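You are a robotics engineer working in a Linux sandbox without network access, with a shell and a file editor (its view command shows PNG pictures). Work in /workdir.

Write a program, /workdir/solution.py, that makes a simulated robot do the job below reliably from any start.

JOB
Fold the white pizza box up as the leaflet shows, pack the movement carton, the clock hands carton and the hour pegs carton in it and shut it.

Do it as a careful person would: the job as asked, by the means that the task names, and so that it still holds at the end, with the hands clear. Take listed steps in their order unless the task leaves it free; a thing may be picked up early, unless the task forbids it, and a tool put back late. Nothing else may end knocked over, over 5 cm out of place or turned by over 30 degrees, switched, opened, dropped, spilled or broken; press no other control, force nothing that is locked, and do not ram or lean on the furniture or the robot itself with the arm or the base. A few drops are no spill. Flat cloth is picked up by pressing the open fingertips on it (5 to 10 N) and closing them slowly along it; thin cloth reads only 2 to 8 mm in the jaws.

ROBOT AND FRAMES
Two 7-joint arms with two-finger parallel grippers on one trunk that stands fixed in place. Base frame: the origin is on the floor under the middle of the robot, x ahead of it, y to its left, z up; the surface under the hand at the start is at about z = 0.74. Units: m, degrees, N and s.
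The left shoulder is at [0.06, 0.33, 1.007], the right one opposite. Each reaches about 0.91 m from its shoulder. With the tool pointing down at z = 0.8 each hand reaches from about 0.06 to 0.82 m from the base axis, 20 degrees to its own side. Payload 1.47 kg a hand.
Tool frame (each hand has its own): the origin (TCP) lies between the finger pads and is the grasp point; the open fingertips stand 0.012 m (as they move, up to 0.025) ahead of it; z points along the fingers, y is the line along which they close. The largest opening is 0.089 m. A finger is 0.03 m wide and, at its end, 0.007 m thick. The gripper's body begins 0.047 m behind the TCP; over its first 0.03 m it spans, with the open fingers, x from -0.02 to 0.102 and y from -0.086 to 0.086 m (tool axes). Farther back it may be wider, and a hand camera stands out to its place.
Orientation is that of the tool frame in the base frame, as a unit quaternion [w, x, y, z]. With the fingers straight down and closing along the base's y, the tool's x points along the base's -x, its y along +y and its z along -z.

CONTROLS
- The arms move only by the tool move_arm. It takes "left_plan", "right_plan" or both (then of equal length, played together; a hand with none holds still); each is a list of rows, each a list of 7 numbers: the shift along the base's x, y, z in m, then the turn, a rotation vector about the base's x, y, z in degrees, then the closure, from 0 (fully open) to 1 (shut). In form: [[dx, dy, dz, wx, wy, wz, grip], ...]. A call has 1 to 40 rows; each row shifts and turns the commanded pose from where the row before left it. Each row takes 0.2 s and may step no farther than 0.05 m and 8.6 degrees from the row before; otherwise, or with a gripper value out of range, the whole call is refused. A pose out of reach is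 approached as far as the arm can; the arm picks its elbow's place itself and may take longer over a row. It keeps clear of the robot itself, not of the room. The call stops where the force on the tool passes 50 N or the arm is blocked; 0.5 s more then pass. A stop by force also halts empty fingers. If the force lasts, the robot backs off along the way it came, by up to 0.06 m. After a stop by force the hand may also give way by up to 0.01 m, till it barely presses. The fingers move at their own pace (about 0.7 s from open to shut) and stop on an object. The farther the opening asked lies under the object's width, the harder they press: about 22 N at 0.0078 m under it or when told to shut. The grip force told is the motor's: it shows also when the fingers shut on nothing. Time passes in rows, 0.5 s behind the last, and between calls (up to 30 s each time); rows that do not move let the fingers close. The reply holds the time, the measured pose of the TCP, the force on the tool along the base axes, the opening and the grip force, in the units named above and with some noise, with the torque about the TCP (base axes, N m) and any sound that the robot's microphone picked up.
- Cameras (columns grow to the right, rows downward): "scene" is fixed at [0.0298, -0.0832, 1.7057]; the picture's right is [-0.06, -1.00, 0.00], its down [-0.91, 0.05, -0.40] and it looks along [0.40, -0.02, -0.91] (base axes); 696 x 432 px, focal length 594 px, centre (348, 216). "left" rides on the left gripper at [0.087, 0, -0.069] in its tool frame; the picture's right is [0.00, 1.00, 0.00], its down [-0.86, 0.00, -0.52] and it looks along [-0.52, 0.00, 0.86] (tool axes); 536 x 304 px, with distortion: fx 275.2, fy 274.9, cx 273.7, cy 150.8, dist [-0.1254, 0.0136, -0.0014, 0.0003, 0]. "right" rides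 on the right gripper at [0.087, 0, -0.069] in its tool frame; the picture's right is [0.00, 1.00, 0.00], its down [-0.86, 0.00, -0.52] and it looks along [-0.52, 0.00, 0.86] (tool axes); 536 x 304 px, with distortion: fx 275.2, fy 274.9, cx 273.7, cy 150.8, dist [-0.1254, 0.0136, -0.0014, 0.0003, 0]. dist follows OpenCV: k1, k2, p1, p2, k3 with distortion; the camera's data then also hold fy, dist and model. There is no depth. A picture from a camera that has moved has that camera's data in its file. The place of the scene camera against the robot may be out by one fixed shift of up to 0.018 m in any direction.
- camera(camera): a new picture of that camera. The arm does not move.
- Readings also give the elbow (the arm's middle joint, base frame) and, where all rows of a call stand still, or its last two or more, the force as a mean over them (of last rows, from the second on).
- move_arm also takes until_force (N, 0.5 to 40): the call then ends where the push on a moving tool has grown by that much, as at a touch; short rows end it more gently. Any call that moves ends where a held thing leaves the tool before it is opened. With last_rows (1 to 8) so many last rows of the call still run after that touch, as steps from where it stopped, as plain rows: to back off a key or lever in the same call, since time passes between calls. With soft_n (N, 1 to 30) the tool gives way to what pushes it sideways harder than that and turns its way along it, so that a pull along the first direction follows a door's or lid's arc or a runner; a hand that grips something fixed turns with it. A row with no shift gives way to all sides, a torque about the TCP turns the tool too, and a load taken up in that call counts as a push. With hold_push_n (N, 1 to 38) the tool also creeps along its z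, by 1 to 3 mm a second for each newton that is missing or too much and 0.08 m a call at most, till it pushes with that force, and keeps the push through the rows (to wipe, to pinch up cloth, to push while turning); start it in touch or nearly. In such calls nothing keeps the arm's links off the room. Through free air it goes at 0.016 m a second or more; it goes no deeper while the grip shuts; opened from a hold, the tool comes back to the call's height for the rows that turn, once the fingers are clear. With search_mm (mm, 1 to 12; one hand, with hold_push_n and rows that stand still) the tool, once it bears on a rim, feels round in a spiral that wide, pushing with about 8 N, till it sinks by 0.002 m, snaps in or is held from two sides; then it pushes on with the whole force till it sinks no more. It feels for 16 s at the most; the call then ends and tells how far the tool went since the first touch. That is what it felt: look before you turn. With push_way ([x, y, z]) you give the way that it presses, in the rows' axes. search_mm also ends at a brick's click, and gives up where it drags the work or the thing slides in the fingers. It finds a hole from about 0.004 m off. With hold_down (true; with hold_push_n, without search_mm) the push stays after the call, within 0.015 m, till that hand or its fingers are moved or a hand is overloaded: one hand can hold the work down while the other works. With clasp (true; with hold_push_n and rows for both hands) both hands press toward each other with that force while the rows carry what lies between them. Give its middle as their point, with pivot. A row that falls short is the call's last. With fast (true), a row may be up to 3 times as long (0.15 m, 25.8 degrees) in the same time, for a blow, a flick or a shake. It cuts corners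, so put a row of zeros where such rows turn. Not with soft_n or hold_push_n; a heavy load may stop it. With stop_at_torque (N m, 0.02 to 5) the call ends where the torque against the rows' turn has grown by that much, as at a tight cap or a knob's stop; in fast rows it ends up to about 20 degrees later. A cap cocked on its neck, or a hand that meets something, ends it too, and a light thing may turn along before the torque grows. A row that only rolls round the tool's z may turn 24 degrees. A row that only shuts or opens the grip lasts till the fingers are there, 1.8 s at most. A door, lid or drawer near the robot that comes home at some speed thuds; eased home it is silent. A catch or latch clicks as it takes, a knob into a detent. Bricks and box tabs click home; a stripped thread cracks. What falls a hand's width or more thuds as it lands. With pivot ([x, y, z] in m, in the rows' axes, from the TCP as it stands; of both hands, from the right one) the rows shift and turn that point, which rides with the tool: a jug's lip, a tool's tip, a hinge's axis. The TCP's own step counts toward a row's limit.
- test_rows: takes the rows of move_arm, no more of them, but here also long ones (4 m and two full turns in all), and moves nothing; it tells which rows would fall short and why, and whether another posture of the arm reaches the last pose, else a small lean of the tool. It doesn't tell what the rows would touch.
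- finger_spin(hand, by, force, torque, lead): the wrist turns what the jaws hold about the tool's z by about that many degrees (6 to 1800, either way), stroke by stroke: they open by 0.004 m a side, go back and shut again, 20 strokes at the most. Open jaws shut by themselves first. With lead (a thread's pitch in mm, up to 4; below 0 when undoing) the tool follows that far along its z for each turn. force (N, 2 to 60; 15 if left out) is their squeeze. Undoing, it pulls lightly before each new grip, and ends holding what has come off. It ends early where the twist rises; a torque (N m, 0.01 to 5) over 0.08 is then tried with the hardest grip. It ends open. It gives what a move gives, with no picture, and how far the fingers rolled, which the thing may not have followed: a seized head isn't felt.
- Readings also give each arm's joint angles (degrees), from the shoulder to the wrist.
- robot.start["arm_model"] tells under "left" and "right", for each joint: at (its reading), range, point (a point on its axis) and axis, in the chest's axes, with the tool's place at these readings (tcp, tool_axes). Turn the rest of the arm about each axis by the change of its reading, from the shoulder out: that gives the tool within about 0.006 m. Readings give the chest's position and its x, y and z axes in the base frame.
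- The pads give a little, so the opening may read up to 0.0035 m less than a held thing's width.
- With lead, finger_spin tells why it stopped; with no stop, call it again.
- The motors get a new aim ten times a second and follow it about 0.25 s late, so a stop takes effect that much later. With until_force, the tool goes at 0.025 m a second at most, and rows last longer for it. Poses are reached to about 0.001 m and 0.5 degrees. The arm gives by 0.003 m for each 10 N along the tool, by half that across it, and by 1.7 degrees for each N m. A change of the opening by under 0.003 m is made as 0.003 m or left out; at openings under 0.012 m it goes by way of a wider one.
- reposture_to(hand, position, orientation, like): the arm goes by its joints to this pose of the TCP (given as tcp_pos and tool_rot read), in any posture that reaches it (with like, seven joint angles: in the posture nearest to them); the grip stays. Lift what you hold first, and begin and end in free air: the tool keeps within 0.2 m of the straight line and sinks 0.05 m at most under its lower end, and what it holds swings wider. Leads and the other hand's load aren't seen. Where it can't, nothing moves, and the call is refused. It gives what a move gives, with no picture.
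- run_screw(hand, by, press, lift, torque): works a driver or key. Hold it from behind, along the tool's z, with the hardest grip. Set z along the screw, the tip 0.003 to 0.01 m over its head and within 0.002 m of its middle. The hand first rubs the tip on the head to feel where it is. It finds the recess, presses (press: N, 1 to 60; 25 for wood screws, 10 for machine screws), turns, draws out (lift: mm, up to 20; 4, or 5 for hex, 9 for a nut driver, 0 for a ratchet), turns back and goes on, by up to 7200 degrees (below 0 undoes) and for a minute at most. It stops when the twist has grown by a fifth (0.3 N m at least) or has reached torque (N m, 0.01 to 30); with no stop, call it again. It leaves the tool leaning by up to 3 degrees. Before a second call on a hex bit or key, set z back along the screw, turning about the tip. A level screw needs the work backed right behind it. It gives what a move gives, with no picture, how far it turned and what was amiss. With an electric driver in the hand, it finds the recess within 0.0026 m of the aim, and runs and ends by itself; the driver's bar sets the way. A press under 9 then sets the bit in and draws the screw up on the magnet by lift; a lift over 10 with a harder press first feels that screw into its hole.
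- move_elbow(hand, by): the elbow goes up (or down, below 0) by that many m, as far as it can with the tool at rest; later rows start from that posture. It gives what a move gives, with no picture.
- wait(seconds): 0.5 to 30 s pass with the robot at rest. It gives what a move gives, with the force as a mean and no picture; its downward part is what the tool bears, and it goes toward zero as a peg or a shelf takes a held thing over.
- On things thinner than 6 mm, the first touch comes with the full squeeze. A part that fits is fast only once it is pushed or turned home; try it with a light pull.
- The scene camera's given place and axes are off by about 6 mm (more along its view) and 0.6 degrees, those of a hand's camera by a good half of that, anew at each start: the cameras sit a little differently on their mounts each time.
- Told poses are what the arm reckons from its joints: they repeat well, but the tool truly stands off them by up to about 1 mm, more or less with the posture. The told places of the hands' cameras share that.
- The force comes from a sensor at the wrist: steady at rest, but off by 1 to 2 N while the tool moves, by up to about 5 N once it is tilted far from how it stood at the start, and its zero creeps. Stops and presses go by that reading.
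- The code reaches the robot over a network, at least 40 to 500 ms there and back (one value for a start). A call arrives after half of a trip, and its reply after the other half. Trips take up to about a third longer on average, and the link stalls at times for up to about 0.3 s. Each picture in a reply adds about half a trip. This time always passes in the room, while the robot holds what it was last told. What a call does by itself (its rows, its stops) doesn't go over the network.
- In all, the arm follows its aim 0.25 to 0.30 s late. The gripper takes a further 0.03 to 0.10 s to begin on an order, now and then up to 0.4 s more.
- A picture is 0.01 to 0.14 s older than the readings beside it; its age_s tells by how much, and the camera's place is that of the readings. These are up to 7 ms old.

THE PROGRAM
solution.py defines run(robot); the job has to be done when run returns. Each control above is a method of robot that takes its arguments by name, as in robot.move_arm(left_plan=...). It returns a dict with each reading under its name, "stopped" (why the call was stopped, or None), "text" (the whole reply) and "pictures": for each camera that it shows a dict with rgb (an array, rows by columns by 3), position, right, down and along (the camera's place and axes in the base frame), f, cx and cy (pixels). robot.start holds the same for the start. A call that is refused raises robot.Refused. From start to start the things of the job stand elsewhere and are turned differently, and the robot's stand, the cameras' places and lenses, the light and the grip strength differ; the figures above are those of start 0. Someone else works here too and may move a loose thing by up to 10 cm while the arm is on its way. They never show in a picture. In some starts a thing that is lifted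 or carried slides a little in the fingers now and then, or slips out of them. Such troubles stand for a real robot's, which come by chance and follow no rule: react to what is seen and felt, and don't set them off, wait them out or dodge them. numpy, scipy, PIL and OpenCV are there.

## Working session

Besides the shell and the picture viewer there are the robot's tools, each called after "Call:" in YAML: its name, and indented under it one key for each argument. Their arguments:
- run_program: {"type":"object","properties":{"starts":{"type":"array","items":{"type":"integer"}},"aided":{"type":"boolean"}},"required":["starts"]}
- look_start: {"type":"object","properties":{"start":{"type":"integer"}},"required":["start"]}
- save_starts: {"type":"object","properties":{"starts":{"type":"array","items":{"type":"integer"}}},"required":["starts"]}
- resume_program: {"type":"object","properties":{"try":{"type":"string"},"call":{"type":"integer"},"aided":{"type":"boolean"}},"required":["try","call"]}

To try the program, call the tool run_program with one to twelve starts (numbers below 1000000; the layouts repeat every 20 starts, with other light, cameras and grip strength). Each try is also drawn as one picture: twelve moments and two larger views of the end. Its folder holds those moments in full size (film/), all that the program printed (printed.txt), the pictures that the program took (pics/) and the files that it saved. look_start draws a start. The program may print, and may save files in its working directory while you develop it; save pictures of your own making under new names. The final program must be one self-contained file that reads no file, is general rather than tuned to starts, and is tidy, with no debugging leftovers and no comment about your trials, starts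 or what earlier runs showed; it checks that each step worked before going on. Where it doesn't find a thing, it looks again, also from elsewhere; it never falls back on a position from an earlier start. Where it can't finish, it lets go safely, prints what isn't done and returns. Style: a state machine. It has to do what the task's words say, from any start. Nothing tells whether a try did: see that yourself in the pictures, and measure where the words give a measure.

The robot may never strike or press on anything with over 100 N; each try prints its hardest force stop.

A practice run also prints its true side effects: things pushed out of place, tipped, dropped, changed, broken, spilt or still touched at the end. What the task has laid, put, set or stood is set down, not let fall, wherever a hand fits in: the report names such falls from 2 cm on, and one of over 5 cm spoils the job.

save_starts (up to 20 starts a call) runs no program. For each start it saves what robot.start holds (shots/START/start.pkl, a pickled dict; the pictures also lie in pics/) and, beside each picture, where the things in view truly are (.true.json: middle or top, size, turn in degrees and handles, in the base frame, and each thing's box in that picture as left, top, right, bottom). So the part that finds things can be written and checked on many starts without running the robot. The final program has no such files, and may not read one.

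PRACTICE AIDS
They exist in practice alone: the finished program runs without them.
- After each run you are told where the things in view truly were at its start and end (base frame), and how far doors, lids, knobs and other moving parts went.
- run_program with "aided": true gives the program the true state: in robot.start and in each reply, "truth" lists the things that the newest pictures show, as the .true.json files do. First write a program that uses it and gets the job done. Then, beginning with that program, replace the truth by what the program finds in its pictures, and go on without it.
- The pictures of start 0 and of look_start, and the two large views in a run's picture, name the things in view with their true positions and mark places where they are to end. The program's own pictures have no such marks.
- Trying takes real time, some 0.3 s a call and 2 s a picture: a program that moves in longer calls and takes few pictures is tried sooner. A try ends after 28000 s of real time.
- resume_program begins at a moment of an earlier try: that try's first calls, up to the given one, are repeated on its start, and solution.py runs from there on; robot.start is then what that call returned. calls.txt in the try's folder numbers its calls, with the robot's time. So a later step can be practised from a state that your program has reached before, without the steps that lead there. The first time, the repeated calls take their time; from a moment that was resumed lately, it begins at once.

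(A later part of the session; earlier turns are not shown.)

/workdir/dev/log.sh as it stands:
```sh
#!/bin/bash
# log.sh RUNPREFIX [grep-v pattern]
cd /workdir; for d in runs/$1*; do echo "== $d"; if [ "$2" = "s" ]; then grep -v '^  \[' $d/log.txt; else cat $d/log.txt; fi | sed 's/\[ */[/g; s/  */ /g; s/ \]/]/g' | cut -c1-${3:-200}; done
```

Call:
run_program:
  starts: [55,30,60]
  aided: true

```text
start 55: the program ran to its end; ended at 340 s after 150 calls; force stops 0; side effects: none; picture: runs/093_start55/film.png
truly, at the start (base frame, m): white pizza box middle [0.448, -0.061, 0.741], turned 161.0 degrees; movement carton middle [0.355, 0.162, 0.763], turned -82.0 degrees; white pizza box inside top [0.448, -0.063, 0.743], turned 161.0 degrees; clock hands carton middle [0.439, 0.173, 0.76], turned -82.0 degrees; hour pegs carton middle [0.513, 0.184, 0.761], turned -82.0 degrees; white pizza box back wall middle [0.409, -0.171, 0.741], turned to -0.0 degrees (shut 90.0, open 0.0); white pizza box left back ear middle [0.524, -0.211, 0.741], turned to 0.0 degrees (shut 90.0, open 0.0); white pizza box left side middle [0.562, -0.102, 0.741], turned to -0.0 degrees (shut 90.0, open 0.0); white pizza box right back ear middle [0.296, -0.13, 0.741], turned to 0.0 degrees (shut 90.0, open 0.0); white pizza box right side middle [0.334, -0.021, 0.741], turned to 0.0 degrees (shut 90.0, open 0.0); white pizza box lid middle [0.373, -0.276, 0.741], turned to -0.0 degrees (shut 90.0, open 0.0); order goods board middle [0.434, 0.173, 0.746], turned -82.0 degrees; white pizza box front wall middle [0.487, 0.048, 0.741], turned to -0.0 degrees (shut 90.0, open 0.0); white pizza box left lid wing middle [0.476, -0.316, 0.741], turned to 0.0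 degrees (shut 90.0, open 0.0); white pizza box wall top middle [0.496, 0.075, 0.741], turned to -0.0 degrees (shut 90.0, open 0.0); white pizza box left front ear middle [0.601, 0.009, 0.741], turned to 0.0 degrees (shut 90.0, open 0.0)
truly, at the end (base frame, m): white pizza box middle [0.431, -0.118, 0.742], turned 158.0 degrees; movement carton middle [0.355, 0.161, 0.763], turned -82.0 degrees; white pizza box inside top [0.431, -0.12, 0.743], turned 158.0 degrees; clock hands carton middle [0.439, 0.173, 0.76], turned -82.0 degrees; hour pegs carton middle [0.513, 0.183, 0.761], turned -82.0 degrees; white pizza box right front ear middle [0.375, 0.029, 0.766], turned to -18.1 degrees (shut 90.0, open 0.0); white pizza box left side middle [0.522, -0.155, 0.766], turned to 87.5 degrees (shut 90.0, open 0.0); white pizza box right side middle [0.34, -0.082, 0.766], turned to 87.0 degrees (shut 90.0, open 0.0); white pizza box front wall middle [0.474, -0.01, 0.742], turned to 0.0 degrees (shut 90.0, open 0.0); white pizza box wall top middle [0.485, 0.015, 0.742], turned to -0.0 degrees (shut 90.0, open 0.0); white pizza box left front ear middle [0.576, -0.053, 0.765], turned to -25.5 degrees (shut 90.0, open 0.0); white pizza box left back ear middle [0.491, -0.264, 0.765], turned to -25.5 degrees (shut 90.0, open 0.0); white pizza box inner wall middle [0.495, 0.041, 0.742], turned to -0.0 degrees (shut 90.0, open 0.0); box folding leaflet middle [0.727, -0.063, 0.873], turned -92.0 degrees; order goods board middle [0.434, 0.172, 0.746], turned -82.0 degrees; white pizza box right back ear middle [0.29, -0.185, 0.765], turned to -18.1 degrees (shut 90.0, open 0.0)
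truly, parts that move: white pizza box back wall turns from 90 (shut) to 0 (open) degrees: -0 at the start, -0 to -0 on the way, 0 at the end; white pizza box left back ear turns from 90 (shut) to 0 (open) degrees: 0 at the start, -50 to 0 on the way, -25.5 at the end; white pizza box left side turns from 90 (shut) to 0 (open) degrees: -0 at the start, -0 to 151.9 on the way, 87.5 at the end; white pizza box right back ear turns from 90 (shut) to 0 (open) degrees: 0 at the start, -37.8 to 0 on the way, -18.1 at the end; white pizza box right side turns from 90 (shut) to 0 (open) degrees: 0 at the start, 0 to 148.8 on the way, 87 at the end; white pizza box lid turns from 90 (shut) to 0 (open) degrees: -0 at the start, -0 to -0 on the way, -0 at the end; white pizza box front wall turns from 90 (shut) to 0 (open) degrees: -0 at the start, -0 to -0 on the way, 0 at the end; white pizza box left lid wing turns from 90 (shut) to 0 (open) degrees: 0 at the start, 0 to 0 on the way, 0 at the end
The box is folded, packed and shut.

start 30: the program ran to its end; ended at 295 s after 152 calls; force stops 0; side effects: none; picture: runs/093_start30/film.png
truly, at the start (base frame, m): white pizza box middle [0.416, -0.118, 0.741], turned 169.0 degrees; movement carton middle [0.329, 0.129, 0.763], turned -77.0 degrees; white pizza box inside top [0.416, -0.119, 0.743], turned 169.0 degrees; clock hands carton middle [0.412, 0.148, 0.76], turned -77.0 degrees; hour pegs carton middle [0.485, 0.165, 0.761], turned -77.0 degrees; order goods board middle [0.407, 0.147, 0.746], turned -77.0 degrees; white pizza box left side middle [0.535, -0.14, 0.741], turned to 0.0 degrees (shut 90.0, open 0.0); white pizza box front wall middle [0.438, -0.004, 0.741], turned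 to -0.0 degrees (shut 90.0, open 0.0); white pizza box wall top middle [0.443, 0.024, 0.741], turned to -0.0 degrees (shut 90.0, open 0.0); white pizza box back wall middle [0.395, -0.232, 0.741], turned to -0.0 degrees (shut 90.0, open 0.0); white pizza box left front ear middle [0.557, -0.025, 0.741], turned to -0.0 degrees (shut 90.0, open 0.0); white pizza box inner wall middle [0.448, 0.051, 0.741], turned to -0.0 degrees (shut 90.0, open 0.0); white pizza box right side middle [0.297, -0.095, 0.741], turned to 0.0 degrees (shut 90.0, open 0.0); white pizza box left back ear middle [0.514, -0.254, 0.741], turned to 0.0 degrees (shut 90.0, open 0.0); green cloth middle [0.482, 0.429, 0.757], its own corners [[0.441, 0.544, 0.741], [0.47, 0.452, 0.74], [0.598, 0.333, 0.741], [0.418, 0.392, 0.741]], 25% lying open; white pizza box right front ear middle [0.319, 0.02, 0.741], turned to 0.0 degrees (shut 90.0, open 0.0)
truly, at the end (base frame, m): white pizza box middle [0.414, -0.147, 0.742], turned 169.0 degrees; movement carton middle [0.329, 0.128, 0.763], turned -77.0 degrees; white pizza box inside top [0.414, -0.149, 0.743], turned 169.0 degrees; clock hands carton middle [0.412, 0.148, 0.76], turned -77.0 degrees; hour pegs carton middle [0.485, 0.165, 0.761], turned -77.0 degrees; white pizza box left side middle [0.511, -0.165, 0.766], turned to 85.1 degrees (shut 90.0, open 0.0); white pizza box right side middle [0.317, -0.129, 0.766], turned to 86.1 degrees (shut 90.0, open 0.0); white pizza box right front ear middle [0.332, -0.013, 0.765], turned to -13.6 degrees (shut 90.0, open 0.0); box folding leaflet middle [0.686, -0.278, 0.873], turned -92.0 degrees; white pizza box front wall middle [0.435, -0.033, 0.742], turned to 0.0 degrees (shut 90.0,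 open 0.0); white pizza box left front ear middle [0.538, -0.052, 0.765], turned to -11.3 degrees (shut 90.0, open 0.0); white pizza box left back ear middle [0.495, -0.28, 0.765], turned to -11.4 degrees (shut 90.0, open 0.0); white pizza box wall top middle [0.44, -0.006, 0.742], turned to -0.0 degrees (shut 90.0, open 0.0); white pizza box inner wall middle [0.445, 0.021, 0.742], turned to -0.0 degrees (shut 90.0, open 0.0); white pizza box right back ear middle [0.29, -0.241, 0.765], turned to -13.6 degrees (shut 90.0, open 0.0); white pizza box back wall middle [0.393, -0.262, 0.741], turned to -0.0 degrees (shut 90.0, open 0.0)
truly, parts that move: white pizza box left side turns from 90 (shut) to 0 (open) degrees: 0 at the start, 0 to 145.6 on the way, 85.1 at the end; white pizza box front wall turns from 90 (shut) to 0 (open) degrees: -0 at the start, -0 to -0 on the way, 0 at the end; white pizza box wall top turns from 90 (shut) to 0 (open) degrees: -0 at the start, -0 to -0 on the way, -0 at the end; white pizza box back wall turns from 90 (shut) to 0 (open) degrees: -0 at the start, -0 to -0 on the way, -0 at the end; white pizza box left front ear turns from 90 (shut) to 0 (open) degrees: -0 at the start, -26.8 to -0 on the way, -11.3 at the end; white pizza box inner wall turns from 90 (shut) to 0 (open) degrees: -0 at the start, -0 to -0 on the way, -0 at the end; white pizza box right side turns from 90 (shut) to 0 (open) degrees: 0 at the start, 0 to 147 on the way, 86.1 at the end; white pizza box left back ear turns from 90 (shut) to 0 (open) degrees: 0 at the start, -26.8 to 0 on the way, -11.4 at the end
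The box is folded, packed and shut.

start 60: the program ran to its end; ended at 343 s after 159 calls; force stops 0; side effects: none; picture: runs/093_start60/film.png
truly, at the start (base frame, m): white pizza box middle [0.423, -0.136, 0.741], turned -174.0 degrees; movement carton middle [0.559, 0.179, 0.763], turned 100.0 degrees; white pizza box inside top [0.423, -0.138, 0.743], turned -174.0 degrees; clock hands carton middle [0.475, 0.163, 0.76], turned 100.0 degrees; hour pegs carton middle [0.401, 0.15, 0.761], turned 100.0 degrees; order goods board middle [0.48, 0.164, 0.746], turned 100.0 degrees; white pizza box back wall middle [0.436, -0.252, 0.741], turned to -0.0 degrees (shut 90.0, open 0.0); box folding leaflet middle [0.672, -0.198, 0.873], turned -84.0 degrees; white pizza box left back ear middle [0.556, -0.238, 0.741], turned to 0.0 degrees (shut 90.0, open 0.0); green cloth middle [0.482, 0.429, 0.757], its own corners [[0.441, 0.544, 0.741], [0.47, 0.453, 0.74], [0.598, 0.333, 0.741], [0.417, 0.393, 0.741]], 25% lying open; white pizza box left side middle [0.543, -0.123, 0.741], turned to 0.0 degrees (shut 90.0, open 0.0); white pizza box lid middle [0.449, -0.362, 0.741], turned to 0.0 degrees (shut 90.0, open 0.0); white pizza box right back ear middle [0.316, -0.265, 0.741], turned to 0.0 degrees (shut 90.0, open 0.0); white pizza box left lid wing middle [0.559, -0.353, 0.741], turned to 0.0 degrees (shut 90.0, open 0.0); white pizza box right side middle [0.303, -0.15, 0.741], turned to 0.0 degrees (shut 90.0, open 0.0); white pizza box front wall middle [0.41, -0.021, 0.741], turned to -0.0 degrees (shut 90.0, open 0.0)
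truly, at the end (base frame, m): white pizza box middle [0.364, -0.145, 0.742], turned -172.0 degrees; movement carton middle [0.559, 0.179, 0.763], turned 100.0 degrees; white pizza box inside top [0.364, -0.147, 0.743], turned -172.0 degrees; clock hands carton middle [0.475, 0.163, 0.76], turned 100.0 degrees; hour pegs carton middle [0.401, 0.15, 0.761], turned 100.0 degrees; white pizza box right front ear middle [0.245, -0.043, 0.766], turned to -12.5 degrees (shut 90.0, open 0.0); white pizza box left side middle [0.462, -0.132, 0.766], turned to 83.8 degrees (shut 90.0, open 0.0); white pizza box front wall middle [0.349, -0.03, 0.742], turned to 0.0 degrees (shut 90.0, open 0.0); white pizza box wall top middle [0.345, -0.002, 0.742], turned to -0.0 degrees (shut 90.0, open 0.0); white pizza box inner wall middle [0.342, 0.025, 0.742], turned to -0.0 degrees (shut 90.0, open 0.0); white pizza box right side middle [0.267, -0.158, 0.766], turned to 85.9 degrees (shut 90.0, open 0.0); white pizza box left back ear middle [0.485, -0.245, 0.765], turned to -15.1 degrees (shut 90.0, open 0.0); white pizza box left front ear middle [0.455, -0.016, 0.765], turned to -15.1 degrees (shut 90.0, open 0.0); box folding leaflet middle [0.672, -0.198, 0.873], turned -84.0 degrees; white pizza box back wall middle [0.379, -0.26, 0.741], turned to -0.0 degrees (shut 90.0, open 0.0); white pizza box right back ear middle [0.276, -0.273, 0.765], turned to -12.5 degrees (shut 90.0, open 0.0)
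truly, parts that move: white pizza box back wall turns from 90 (shut) to 0 (open) degrees: -0 at the start, -0 to 0.3 on the way, -0 at the end; white pizza box left back ear turns from 90 (shut) to 0 (open) degrees: 0 at the start, -34.8 to 0.3 on the way, -15.1 at the end; white pizza box left side turns from 90 (shut) to 0 (open) degrees: 0 at the start, 0 to 147.9 on the way, 83.8 at the end; white pizza box lid turns from 90 (shut) to 0 (open) degrees: 0 at the start, 0 to 0.1 on the way, -0 at the end; white pizza box right back ear turns from 90 (shut) to 0 (open) degrees: 0 at the start, -27.9 to 0 on the way, -12.5 at the end; white pizza box left lid wing turns from 90 (shut) to 0 (open) degrees: 0 at the start, 0 to 0 on the way, 0 at the end; white pizza box right side turns from 90 (shut) to 0 (open) degrees: 0 at the start, 0 to 146.3 on the way, 85.9 at the end; white pizza box front wall turns from 90 (shut) to 0 (open) degrees: -0 at the start, -0 to -0 on the way, 0 at the end
The box is folded, packed and shut.
```

```bash
cd /workdir; dev/log.sh 093 x 150 | grep -E '==|STATE|PRINT|slide_box|press |PLAN|SURVEY' | grep -v 'The box is' | awk '/STATE 1/{s=1} /==/{s=0} !(s && /press /)' | cut -c1-140; dev/log.sh 089_start69 x 220 | grep -B7 -A3 'PRINT.*blocked'
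```

```text
== runs/093_start30
STATE 0 find the things try 1 call 0 t 0 11:54:10
 [38] 71 press l[-0.9 0. 3.4] F[0.6 -1.4 5.2] w81
 [39] 73 press l[-1.7 -0. 3.1] F[-0.3 -1.3 13.6] w82
 [40] 74 press l[-1.6 -0. 3.] F[-0.8 -0.1 16.7] w83 mean 16
 [41] 76 slide_box l[3.2 -36.9 -1.1] F[0.5 5.4 12.4] w83
 SURVEY [413.9 -146.4 -10.3] err 0.6 0.4 0.01 edge 198.0 leaflet [592. -280. -1.5] [-0.5 0.7 1. -0.2 0.2 -0.3 -0.5 -1.3] [-2.3 -4.4 -2.6 0.4
STATE 0 find the things try 2 call 44 t 78 11:55:17
 SURVEY [414.3 -146. -10.3] err 0.9 0.6 0.07 edge 198.0 leaflet [592. -276. -1.5] [-0.2 0.7 0.9 -0.2 0.2 -0.3 -0.5 -1.3] [-2.4 -4.5 -2.2 0.4
STATE 1 raise the near side try 1 call 73 t 136 11:56:02
 PLAN margin 24 box [414.3 -146. -10.3] work left cam-90 lean0@-180 [-69. 0. 23.] hold right cam90 lean35@-0 [40. 0. 7.] 0.2s
STATE 2 raise the far side try 1 call 112 t 216 11:57:33
 PLAN margin 10 box [414.8 -145.9 -10.3] work right cam90 lean0@-180 [69. 0. 23.] hold left cam-150 lean24@120 [-40. 0. 6.] 0.1s
== runs/093_start55
STATE 0 find the things try 1 call 0 t 0 11:54:10
 [35] 80 press l[0.1 -0. 2.8] F[-0.5 0.2 6.3] w81
 [36] 82 press l[-0.7 -0.2 2.5] F[0.6 -0.3 12.9] w82
 [37] 83 press l[-0.6 -0.1 2.3] F[-1.1 0.5 17.3] w83 mean 16
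 [38] 86 slide_box l[4.8 -78.3 -4.7] F[-0.6 2.7 7.1] w82
 SURVEY [426.8 -133.9 -21.1] err -6.0 -17.1 0.05 edge 246.0 leaflet [636. -60. -1.5] [-0.8 -2.7 3. 0.4 0.2 -0. 0.1 -0.8] [-1.5 0.5 11.9 0.5 
STATE 0 find the things try 2 call 41 t 90 11:55:24
 SURVEY [434.3 -115.8 -20.9] err 1.4 0.9 0.16 edge 246.0 leaflet [636. -60. -1.5] [-0.9 -2.8 2.8 0.3 0.1 0. 0.3 -1.1] [-0.5 -0.2 11.2 0.7 0.
STATE 1 raise the near side try 1 call 70 t 157 11:56:13
 PLAN margin 24 box [434.3 -115.8 -20.9] work left cam-90 lean0@-180 [-69. 0. 23.] hold right cam90 lean35@-0 [40. 0. 7.] 0.2s
STATE 2 raise the far side try 1 call 109 t 249 11:57:54
 PLAN margin 22 box [434.6 -115.6 -20.9] work right cam90 lean0@-180 [69. 0. 23.] hold left cam-150 lean24@120 [-40. 35. 6.] 0.1s
== runs/093_start60
STATE 0 find the things try 1 call 0 t 0 11:54:10
 [37] 77 press l[-0.8 -0. 1.] F[0.8 -0.4 5.] w81
 [38] 80 press l[-1.1 -0. 0.4] F[-0.1 0.4 14.8] w82
 [39] 81 press l[-1.3 -0. 0.3] F[-0.1 0.2 17.2] w83 mean 16
 [40] 83 slide_box l[-35.1 0.2 -0.1] F[6.9 0.3 15.5] w82
 SURVEY [394.9 -137.6 8.5] err 0.5 2.2 -0.24 edge 198.0 leaflet [584. -208. 4.5] [-0. 1.2 6.9 -0.2 0.4 0.1 0.8 -0.8] [0.4 0.1 3.1 0.3 -0. 0.
STATE 0 find the things try 2 call 43 t 86 11:55:19
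 SURVEY [395. -138. 8.7] err 0.5 1.7 -0.06 edge 198.0 leaflet [580. -208. 6.] [1.3 -0. 8.4 -0.1 0.7 0.4 0.5 -0.4] [0.9 -0.5 3.1 0.4 0. 0. -0
STATE 1 raise the near side try 1 call 69 t 145 11:56:06
 PLAN margin 24 box [395. -138. 8.7] work left cam-90 lean0@-180 [-69. 0. 23.] hold right cam30 lean35@-60 [40. 0. 7.] 0.2s
STATE 2 raise the far side try 1 call 106 t 227 11:57:29
 PLAN margin 24 box [395.5 -136.1 8.6] -> [368. -140. 8.] work right cam90 lean0@-180 [69. 0. 23.] hold left cam-150 lean35@120 [-20. 35. 7.
 [112] 240 slide_box l[-98.4 -45.5 65.8] F[0.3 -0.2 0.1] w36
 [114] 244 slide_box l[-99.8 -45.2 29.2] F[-0.1 -0.1 0.3] w3
 [115] 246 slide_box l[-130.4 -43.2 30.2] F[0.2 -0.1 0.2] w3
 [116] 248 slide_box l[-99.6 -44.5 30.3] F[0.1 -0.1 0.1] w36
 PLAN margin 24 box [369. -139.7 8.1] work right cam90 lean0@-180 [69. 0. 23.] hold left cam-150 lean35@120 [-20. 35. 7.] 0.2s
 LOOK 315 seen 0.87 moved [-0.8 0.7 0.1] err 1.1 -0.5 0.06 
 [316] 722 come_down_on l[0.3 -139. 65.] F[-0.3 0.3 -0.4] w0
 [317] 726 lower_to l[0.3 -171.7 19.] F[-0.1 0.3 -0.9] w0
 [318] 728 touch_down l[-0.7 -177.1 6.] F[-0.9 0.7 0.4] w0 STOP touch
 [319] 729 press l[-0.4 -177.1 5.] F[-0.9 0.2 9.6] w0
 [320] 731 press l[-0.3 -177.1 4.8] F[-0.9 2.8 25.4] w0
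 [321] 733 press l[1. -178.2 6.2] F[-0.1 0.8 1.8] w0 mean 29 STOP stopped in row 3 (left hand): the arm was blocked (hand on something outside); the commanded pose is now the measured one
PRINT raise the far wing: stopped in row 3 (left hand): the arm was blocked (hand on something outside); the commanded pose is now the measured one
 [322] 736 lift_off l[-1.3 -92.3 124.6] F[0. 0.3 -0.1] w0
FAILED raise the far wing
STATE 9 raise the far wing try 2 call 322 t 736 08:56:26
```

```bash
cd /workdir; ls; ls src dev; wc -l src/*; cat dev/build.py; ls runs 2>/dev/null | tail -5
```

```text
dev
pics
runs
shots
solution.py
src
start0
v
dev:
base.py
build.py
bundle.py
colour.py
comp.py
dbg.py
e1.py
e2.py
e3.py
e4.py
ed.py
edges.json
elbow.py
evalcarton.py
evallid.py
evalmoved.py
evalread.py
evalsurvey.py
evaltilt.py
geo0.py
hook.py
last.sh
lib.py
log.sh
mk.sh
mock.py
ops.py
plan.py
poses.json
rect.py
relook.py
sheet.py
top.py
v1.py
v2.py
v3.py
x.py
x_a.py
x_drop.py
x_forget.py
x_gap.py
x_go.py
x_lid.py
x_probe.py
x_scoop.py

src:
a_geometry.py
b_box.py
c_arm.py
d_vision.py
e_scene.py
f_hand.py
g_plan.py
h_folds.py
i_job.py
   123 src/a_geometry.py
   127 src/b_box.py
    54 src/c_arm.py
   270 src/d_vision.py
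   256 src/e_scene.py
   190 src/f_hand.py
   170 src/g_plan.py
   335 src/h_folds.py
   649 src/i_job.py
  2174 total
#!/usr/bin/env python3
# build.py final | build.py [truth=1] [last=N] [tries=N] [resume=RUN:INDEX] [extra=file]
import sys,glob,pickle,base64,zlib
src=''.join(open(f).read().rstrip()+'\n\n\n' for f in sorted(glob.glob('/workdir/src/*.py'))).rstrip()+'\n'
if sys.argv[1:]!=['final']:
    opt={k:v for k,v in (a.split('=') for a in sys.argv[1:])}
    extra=opt.pop('extra',None)
    if 'resume' in opt:
        run,i=opt.pop('resume').split(':'); d=sorted(glob.glob(f'/workdir/runs/{run}*'))[0]
        s=pickle.load(open(f'{d}/state_{int(i):02d}.pkl','rb')); s.pop('start')
        print('resume',d.split('/')[-1],'call',s['call'],'time',s['time'],[l for l in open(d+'/calls.txt') if l.split()[0]==str(s['call'])])
        opt=dict(call=s['call'])|{k:int(v) for k,v in opt.items()}|dict(state=base64.b64encode(zlib.compress(pickle.dumps(s))).decode())
    else: opt={k:int(v) for k,v in opt.items()}
    src+=f'\nOPT={opt!r}\n'+open('/workdir/dev/hook.py').read()+(open(extra).read() if extra else '')
compile(src,'solution.py','exec'); open('/workdir/solution.py','w').write(src)
091_start52
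092_start52
093_start30
093_start55
093_start60
```

```bash
cd /workdir; cat src/a_geometry.py src/b_box.py src/c_arm.py
```

```text
"""Fold the pizza box as its leaflet shows, pack the three cartons in it and shut it.

Lengths are in mm, angles in degrees, forces in N. World axes are the robot's base axes with
z = 0 on the table. Box axes start under the middle of the box's base: x points to the far
side, y to the front wall. A place is (x, y, yaw) on the table.
"""
import itertools
import math
import re
from collections import namedtuple

import cv2
import numpy as np
from scipy.optimize import least_squares
from scipy.spatial.transform import Rotation

X, Y, Z = np.eye(3)
TABLE = np.array([0.0, 0.0, 740.0])
FULL_OPENING = 88.8


class Trouble(Exception):
    """A step did not go as meant; the hands back off and look again."""


# ---------------------------------------------------------------- geometry

def vec(*values):
    return np.array(values, float)


def unit(a):
    return a / (np.linalg.norm(a, axis=-1, keepdims=True) + 1e-12)


def dot(a, b):
    return np.sum(a * b, axis=-1)


def cos(angle):
    return math.cos(math.radians(angle))


def sin(angle):
    return math.sin(math.radians(angle))


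def wrap(angle, period=360):
    return (angle + period / 2) % period - period / 2


def heading(angle):
    return vec(cos(angle), sin(angle), 0)


def heading_of(way):
    return math.degrees(math.atan2(way[1], way[0]))


def ramp(x, xs, ys):
    return float(np.interp(x, xs, ys))


def turn(axis, angle):
    """Rotation matrix about a unit axis."""
    k = np.array([[0, -axis[2], axis[1]], [axis[2], 0, -axis[0]], [-axis[1], axis[0], 0]])
    return np.eye(3) + sin(angle) * k + (1 - cos(angle)) * k @ k


def turn_by(rotation_vector):
    return turn(unit(rotation_vector), np.linalg.norm(rotation_vector))


def turn_of(matrix):
    return Rotation.from_matrix(matrix).as_rotvec(degrees=True)


def to_world(place, points):
    return points @ turn(Z, place[2]).T + vec(place[0], place[1], 0)


def to_local(place, points):
    return (points - vec(place[0], place[1], 0)) @ turn(Z, place[2])


def finger_reach(opening):
    """How far the fingertips stand ahead of the TCP: the fingers swing on 55 mm links."""
    return np.sqrt(55 ** 2 - (opening / 2 - 9) ** 2) - 29.9


def tool_axes(camera, toward=X, lean=0):
    """Fingers down with the camera on the given side, then the wrist leant toward a side."""
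    upright = np.column_stack([camera, np.cross(-Z, camera), -Z])
    return turn(np.cross(Z, toward), lean) @ upright


class Pose(namedtuple("Pose", "tcp axes opening")):
    """Where a hand is aimed, and how wide its fingers are asked to be."""

    @classmethod
    def of_tip(cls, at, axes, opening, point=(0, 0, 0)):
        """The pose that puts a point of the fingertips' plane (tool axes) at a spot."""
        return cls(vec(*at) - axes @ (vec(*point) + Z * finger_reach(opening)), axes, opening)

    def tip(self, point=(0, 0, 0)):
        return self.tcp + self.axes @ (vec(*point) + Z * finger_reach(self.opening))

    def shifted(self, by):
        return self._replace(tcp=self.tcp + by)

    def opened(self, opening):
        return self._replace(opening=opening)

    def turned(self, rotation, point):
        return Pose.of_tip(self.tip(point), rotation @ self.axes, self.opening, point)

    def in_world(self, place):
        return Pose(to_world(place, self.tcp), turn(Z, place[2]) @ self.axes, self.opening)

    def in_local(self, place):
        return Pose(to_local(place, self.tcp), turn(Z, -place[2]) @ self.axes, self.opening)


# ---------------------------------------------------------------- the box's shape

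HALF_CARD = 1.5
Panel = namedtuple("Panel", "parent hinge out outline cuts")


def make_panels():
    """Panels of the flat blank, parents first. An outline is convex; its first edge is the
    hinge, and cuts lists the edges that are cut rather than creased."""
    panels = {}

    def add(name, parent, out, outline, cuts):
        points = np.array([(x, y, HALF_CARD) for x, y in outline])
        panels[name] = Panel(parent, (points[0] + points[1]) / 2, out, points, cuts)

    def strip(y0, half0, y1, half1):
        return [(-half0, y0), (half0, y0), (half1, y1), (-half1, y1)]

    add("base", None, Y, strip(-91.6, 96.5, 91.5, 96.5), ())
    add("front wall", "base", Y, strip(91.5, 96.5, 140.5, 96.5), (1, 3))
    add("wall top", "front wall", Y, strip(140.5, 94.3, 147.6, 94.3), ())
    add("inner wall", "wall top", Y, strip(147.6, 93.8, 192.8, 91), (1, 2, 3))
    add("back wall", "base", -Y, strip(-91.6, 96.5, -140.7, 96.5), (1, 3))
    add("lid", "back wall", -Y, strip(-140.7, 92, -314, 92), ())
    add("flap", "lid", -Y, strip(-314, 86, -354, 75), (1, 2, 3))
    for side, s in (("far", 1), ("near", -1)):
        def mirrored(*outline):
            return [(s * x, y) for x, y in outline]
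        add(f"{side} side", "base", s * X,
            mirrored((96.5, -88), (96.5, 88), (145.5, 88), (145.5, -88)), (2,))
        add(f"{side} front ear", f"{side} side", Y,
            mirrored((99, 88), (143.4, 88), (143.4, 129), (134, 146.7), (99, 146.7)), (1, 2, 3, 4))
        add(f"{side} back ear", f"{side} side", -Y,
            mirrored((99, -88), (143.4, -88), (143.4, -129), (134, -146.7), (99, -146.7)),
            (1, 2, 3, 4))
        add(f"{side} wing", "lid", s * X,
            mirrored((92, -148), (92, -307), (131.4, -292), (131.4, -191), (120, -170), (107, -155)),
            (1, 2, 3, 4, 5))
    return panels


PANELS = make_panels()
NAMES = list(PANELS)
EARS = {f"{side} side": (f"{side} front ear", f"{side} back ear") for side in ("near", "far")}
SQUARED = dict.fromkeys(("front wall", "near side", "far side", "near front ear", "far front ear"), 89.5)


def outline_tables():
    """Each panel's edges as half planes, and evenly spread sample points along them."""
    most = max(len(panel.outline) for panel in PANELS.values())
    normals, limits = np.zeros((len(NAMES), most, 3)), np.full((len(NAMES), most), 1e6)
    samples = []
    for i, panel in enumerate(PANELS.values()):
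        for k, (a, b) in enumerate(zip(panel.outline, np.roll(panel.outline, -1, 0))):
            out = unit(np.cross(b - a, Z))
            out *= np.sign(out @ (a - panel.outline.mean(0)))
            normals[i, k], limits[i, k] = out, out @ a
            count = int(np.linalg.norm(b - a) / 6)
            samples += [(i, a + (b - a) * j / count, out, k in panel.cuts) for j in range(1, count)]
    panels, points, outs, cuts = map(np.array, zip(*samples))
    tabs = (points[:, 1] > 192) & (abs(abs(points[:, 0]) - 53) < 17)
    return normals, limits, panels, points + np.outer(tabs, 3.2 * Y), outs, cuts


EDGE_NORMALS, EDGE_LIMITS, SAMPLE_PANEL, SAMPLE_POINT, SAMPLE_OUT, SAMPLE_CUT = outline_tables()


class Box:
    """The box as it is believed to be: its place and the angle of each crease."""

    def __init__(self, place, angles=None):
        self.place = vec(*place)
        self.angles = dict.fromkeys(NAMES[1:], 0.0) | (angles or {})

    def but(self, angles=(), place=None):
        return Box(self.place if place is None else place, self.angles | dict(angles))

    def frames(self):
        """Per panel, the turn and shift that take flat blank coordinates to the world."""
        frames = {"base": (turn(Z, self.place[2]), vec(*self.place[:2], 0))}
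        for name, angle in self.angles.items():
            panel = PANELS[name]
            axes, origin = frames[panel.parent]
            fold = turn(np.cross(panel.out, Z), angle)
            frames[name] = (axes @ fold, origin + axes @ (panel.hinge - fold @ panel.hinge))
        return tuple(map(np.array, zip(*frames.values())))

    def points(self, panels=SAMPLE_PANEL, flat=SAMPLE_POINT):
        axes, origins = self.frames()
        return np.einsum("nij,nj->ni", axes[panels], flat) + origins[panels]

    def shifts(self, other):
        """How far each sample point lies from the same one of another box."""
        return np.linalg.norm(self.points() - other.points(), axis=1)

    def outlines(self):
        return [panel.outline @ axes.T + origin
                for panel, axes, origin in zip(PANELS.values(), *self.frames())]

    def hits(self, eye, targets, grow=0.0):
        """For each ray and panel, how far beyond its target the ray meets the panel (or inf)."""
        axes, origins = self.frames()
        start = np.einsum("pji,pj->pi", axes, eye - origins)[:, None]
        ways = unit(targets - eye) @ axes
        far = (HALF_CARD - start[..., 2]) / (ways[..., 2] + 1e-9)
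        spots = start + far[..., None] * ways
        inside = (spots @ EDGE_NORMALS.transpose(0, 2, 1) < EDGE_LIMITS[:, None] + grow).all(-1)
        return np.where(inside & (far > 0), far - np.linalg.norm(targets - eye, axis=1), np.inf).T

    def in_shade(self, eye, targets):
        """Whether rays end on a part of the box that is steep or has another part over it."""
        hits = self.hits(eye, targets)
        far, met = hits.min(1), np.isfinite(hits.min(1))
        spots = targets + unit(targets - eye) * np.where(met, far - 10, 0)[:, None]
        steep = abs(self.frames()[0][hits.argmin(1), 2, 2]) < 0.3
        return met & (steep | (self.hits(vec(*self.place[:2], 1e5), spots).min(1) < 0))

    def distance(self, points):
        """Roughly how far each point is from the nearest panel that stands up."""
        axes, origins = self.frames()
        standing = [outline[:, 2].max() > 12 for outline in self.outlines()]
        flat = (points.reshape(1, -1, 3) - origins[:, None]) @ axes
        beside = (flat @ EDGE_NORMALS.transpose(0, 2, 1) - EDGE_LIMITS[:, None]).max(-1).clip(0)
        gaps = np.hypot(beside, flat[..., 2] - HALF_CARD)[standing]
        return gaps.min(0, initial=1e3).reshape(points.shape[:-1])


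# ---------------------------------------------------------------- the arms' shape and reach

UPPER_ARM, FOREARM, FOREARM_BEND = 297.7, 351.1, 12.75
WRIST_BACK, WRIST_ASIDE = 247, 76
HAND_BALLS = np.array([(0, 28, -92, 38), (0, -28, -92, 38), (0, 0, -135, 44), (0, 0, -185, 44),
                       (0, 0, -235, 48), (90, 0, -80, 30), (55, 0, -120, 24)], float)
FINGER_BALLS = np.array([(4, -8, 17), (6, -30, 18), (10, -52, 18), (28, -74, 20)], float)
RADII = np.concatenate([FINGER_BALLS[:, 2], FINGER_BALLS[:, 2], HAND_BALLS[:, 3],
                        [45, 54, 46, 46, 48, 52, 56, 62]])
FINGERS, CAMERA_BALL, HAND = 8, 13, 15


def arm_posture(shoulder, tcp, axes, most_roll=145):
    """Wrist and elbow of an arm with its elbow up, the roll of its last joint, and the mm by
    which the arm is from being stretched, folded up or bent too far at the wrist."""
    along = axes[..., 2]
    back = tcp - WRIST_BACK * along
    across = unit(np.cross(Z, back - shoulder))
    aside = unit(np.cross(across, along))
    wrist = back + WRIST_ASIDE * aside
    span = np.linalg.norm(wrist - shoulder, axis=-1)
    way = unit(wrist - shoulder)
    ahead = np.clip((span ** 2 + UPPER_ARM ** 2 - FOREARM ** 2) / (2 * span), -UPPER_ARM, UPPER_ARM)
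    up = unit(Z - way * way[..., 2:])
    elbow = shoulder + way * ahead[..., None] + up * np.sqrt(UPPER_ARM ** 2 - ahead ** 2)[..., None]
    forearm = unit(wrist - elbow)
    bend = np.degrees(np.arctan2(-dot(forearm, aside), dot(forearm, along))) + FOREARM_BEND
    roll = np.degrees(np.arctan2(-dot(aside, axes[..., 1]), -dot(aside, axes[..., 0])))
    slack = np.minimum.reduce([UPPER_ARM + FOREARM - 8 - span, span - 160, 2 * (most_roll - abs(roll)),
                               2 * (bend + 25), np.linalg.norm((wrist - shoulder)[..., :2], axis=-1) - 140])
    return wrist, elbow, roll, slack


def arm_balls(tcp, axes, opening, wrist, elbow):
    """Centres of the balls (see RADII) that stand for fingers, hand, camera, wrist and forearm."""
    opening = np.asarray(opening, float)[..., None]
    aside, ahead = opening / 2 + FINGER_BALLS[:, 0], finger_reach(opening) + FINGER_BALLS[:, 1]
    fingers = [np.stack([0 * aside, s * aside, ahead], -1) for s in (1, -1)]
    hand = np.broadcast_to(HAND_BALLS[:, :3], opening.shape[:-1] + (len(HAND_BALLS), 3))
    local = np.concatenate([*fingers, hand], -2)
    motor = wrist + 50 * unit(np.cross(axes[..., 2], wrist - tcp))
    shares = np.linspace(0, 1, len(RADII) - HAND - 1)[:, None]
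    forearm = wrist[..., None, :] * (1 - shares) + elbow[..., None, :] * shares
    return np.concatenate([tcp[..., None, :] + local @ np.swapaxes(axes, -1, -2), motor[..., None, :], forearm], -2)


def arm_gap(balls, others):
    """Least gap between two arms, for every pairing of their postures."""
    a, b = balls.reshape(-1, 3), others.reshape(-1, 3)
    squares = dot(a, a)[:, None] + dot(b, b) - 2 * a @ b.T
    gaps = np.sqrt(squares.clip(0)).reshape(-1, len(RADII), len(b) // len(RADII), len(RADII))
    return (gaps - RADII[:, None, None] - RADII).min((1, 3))
```

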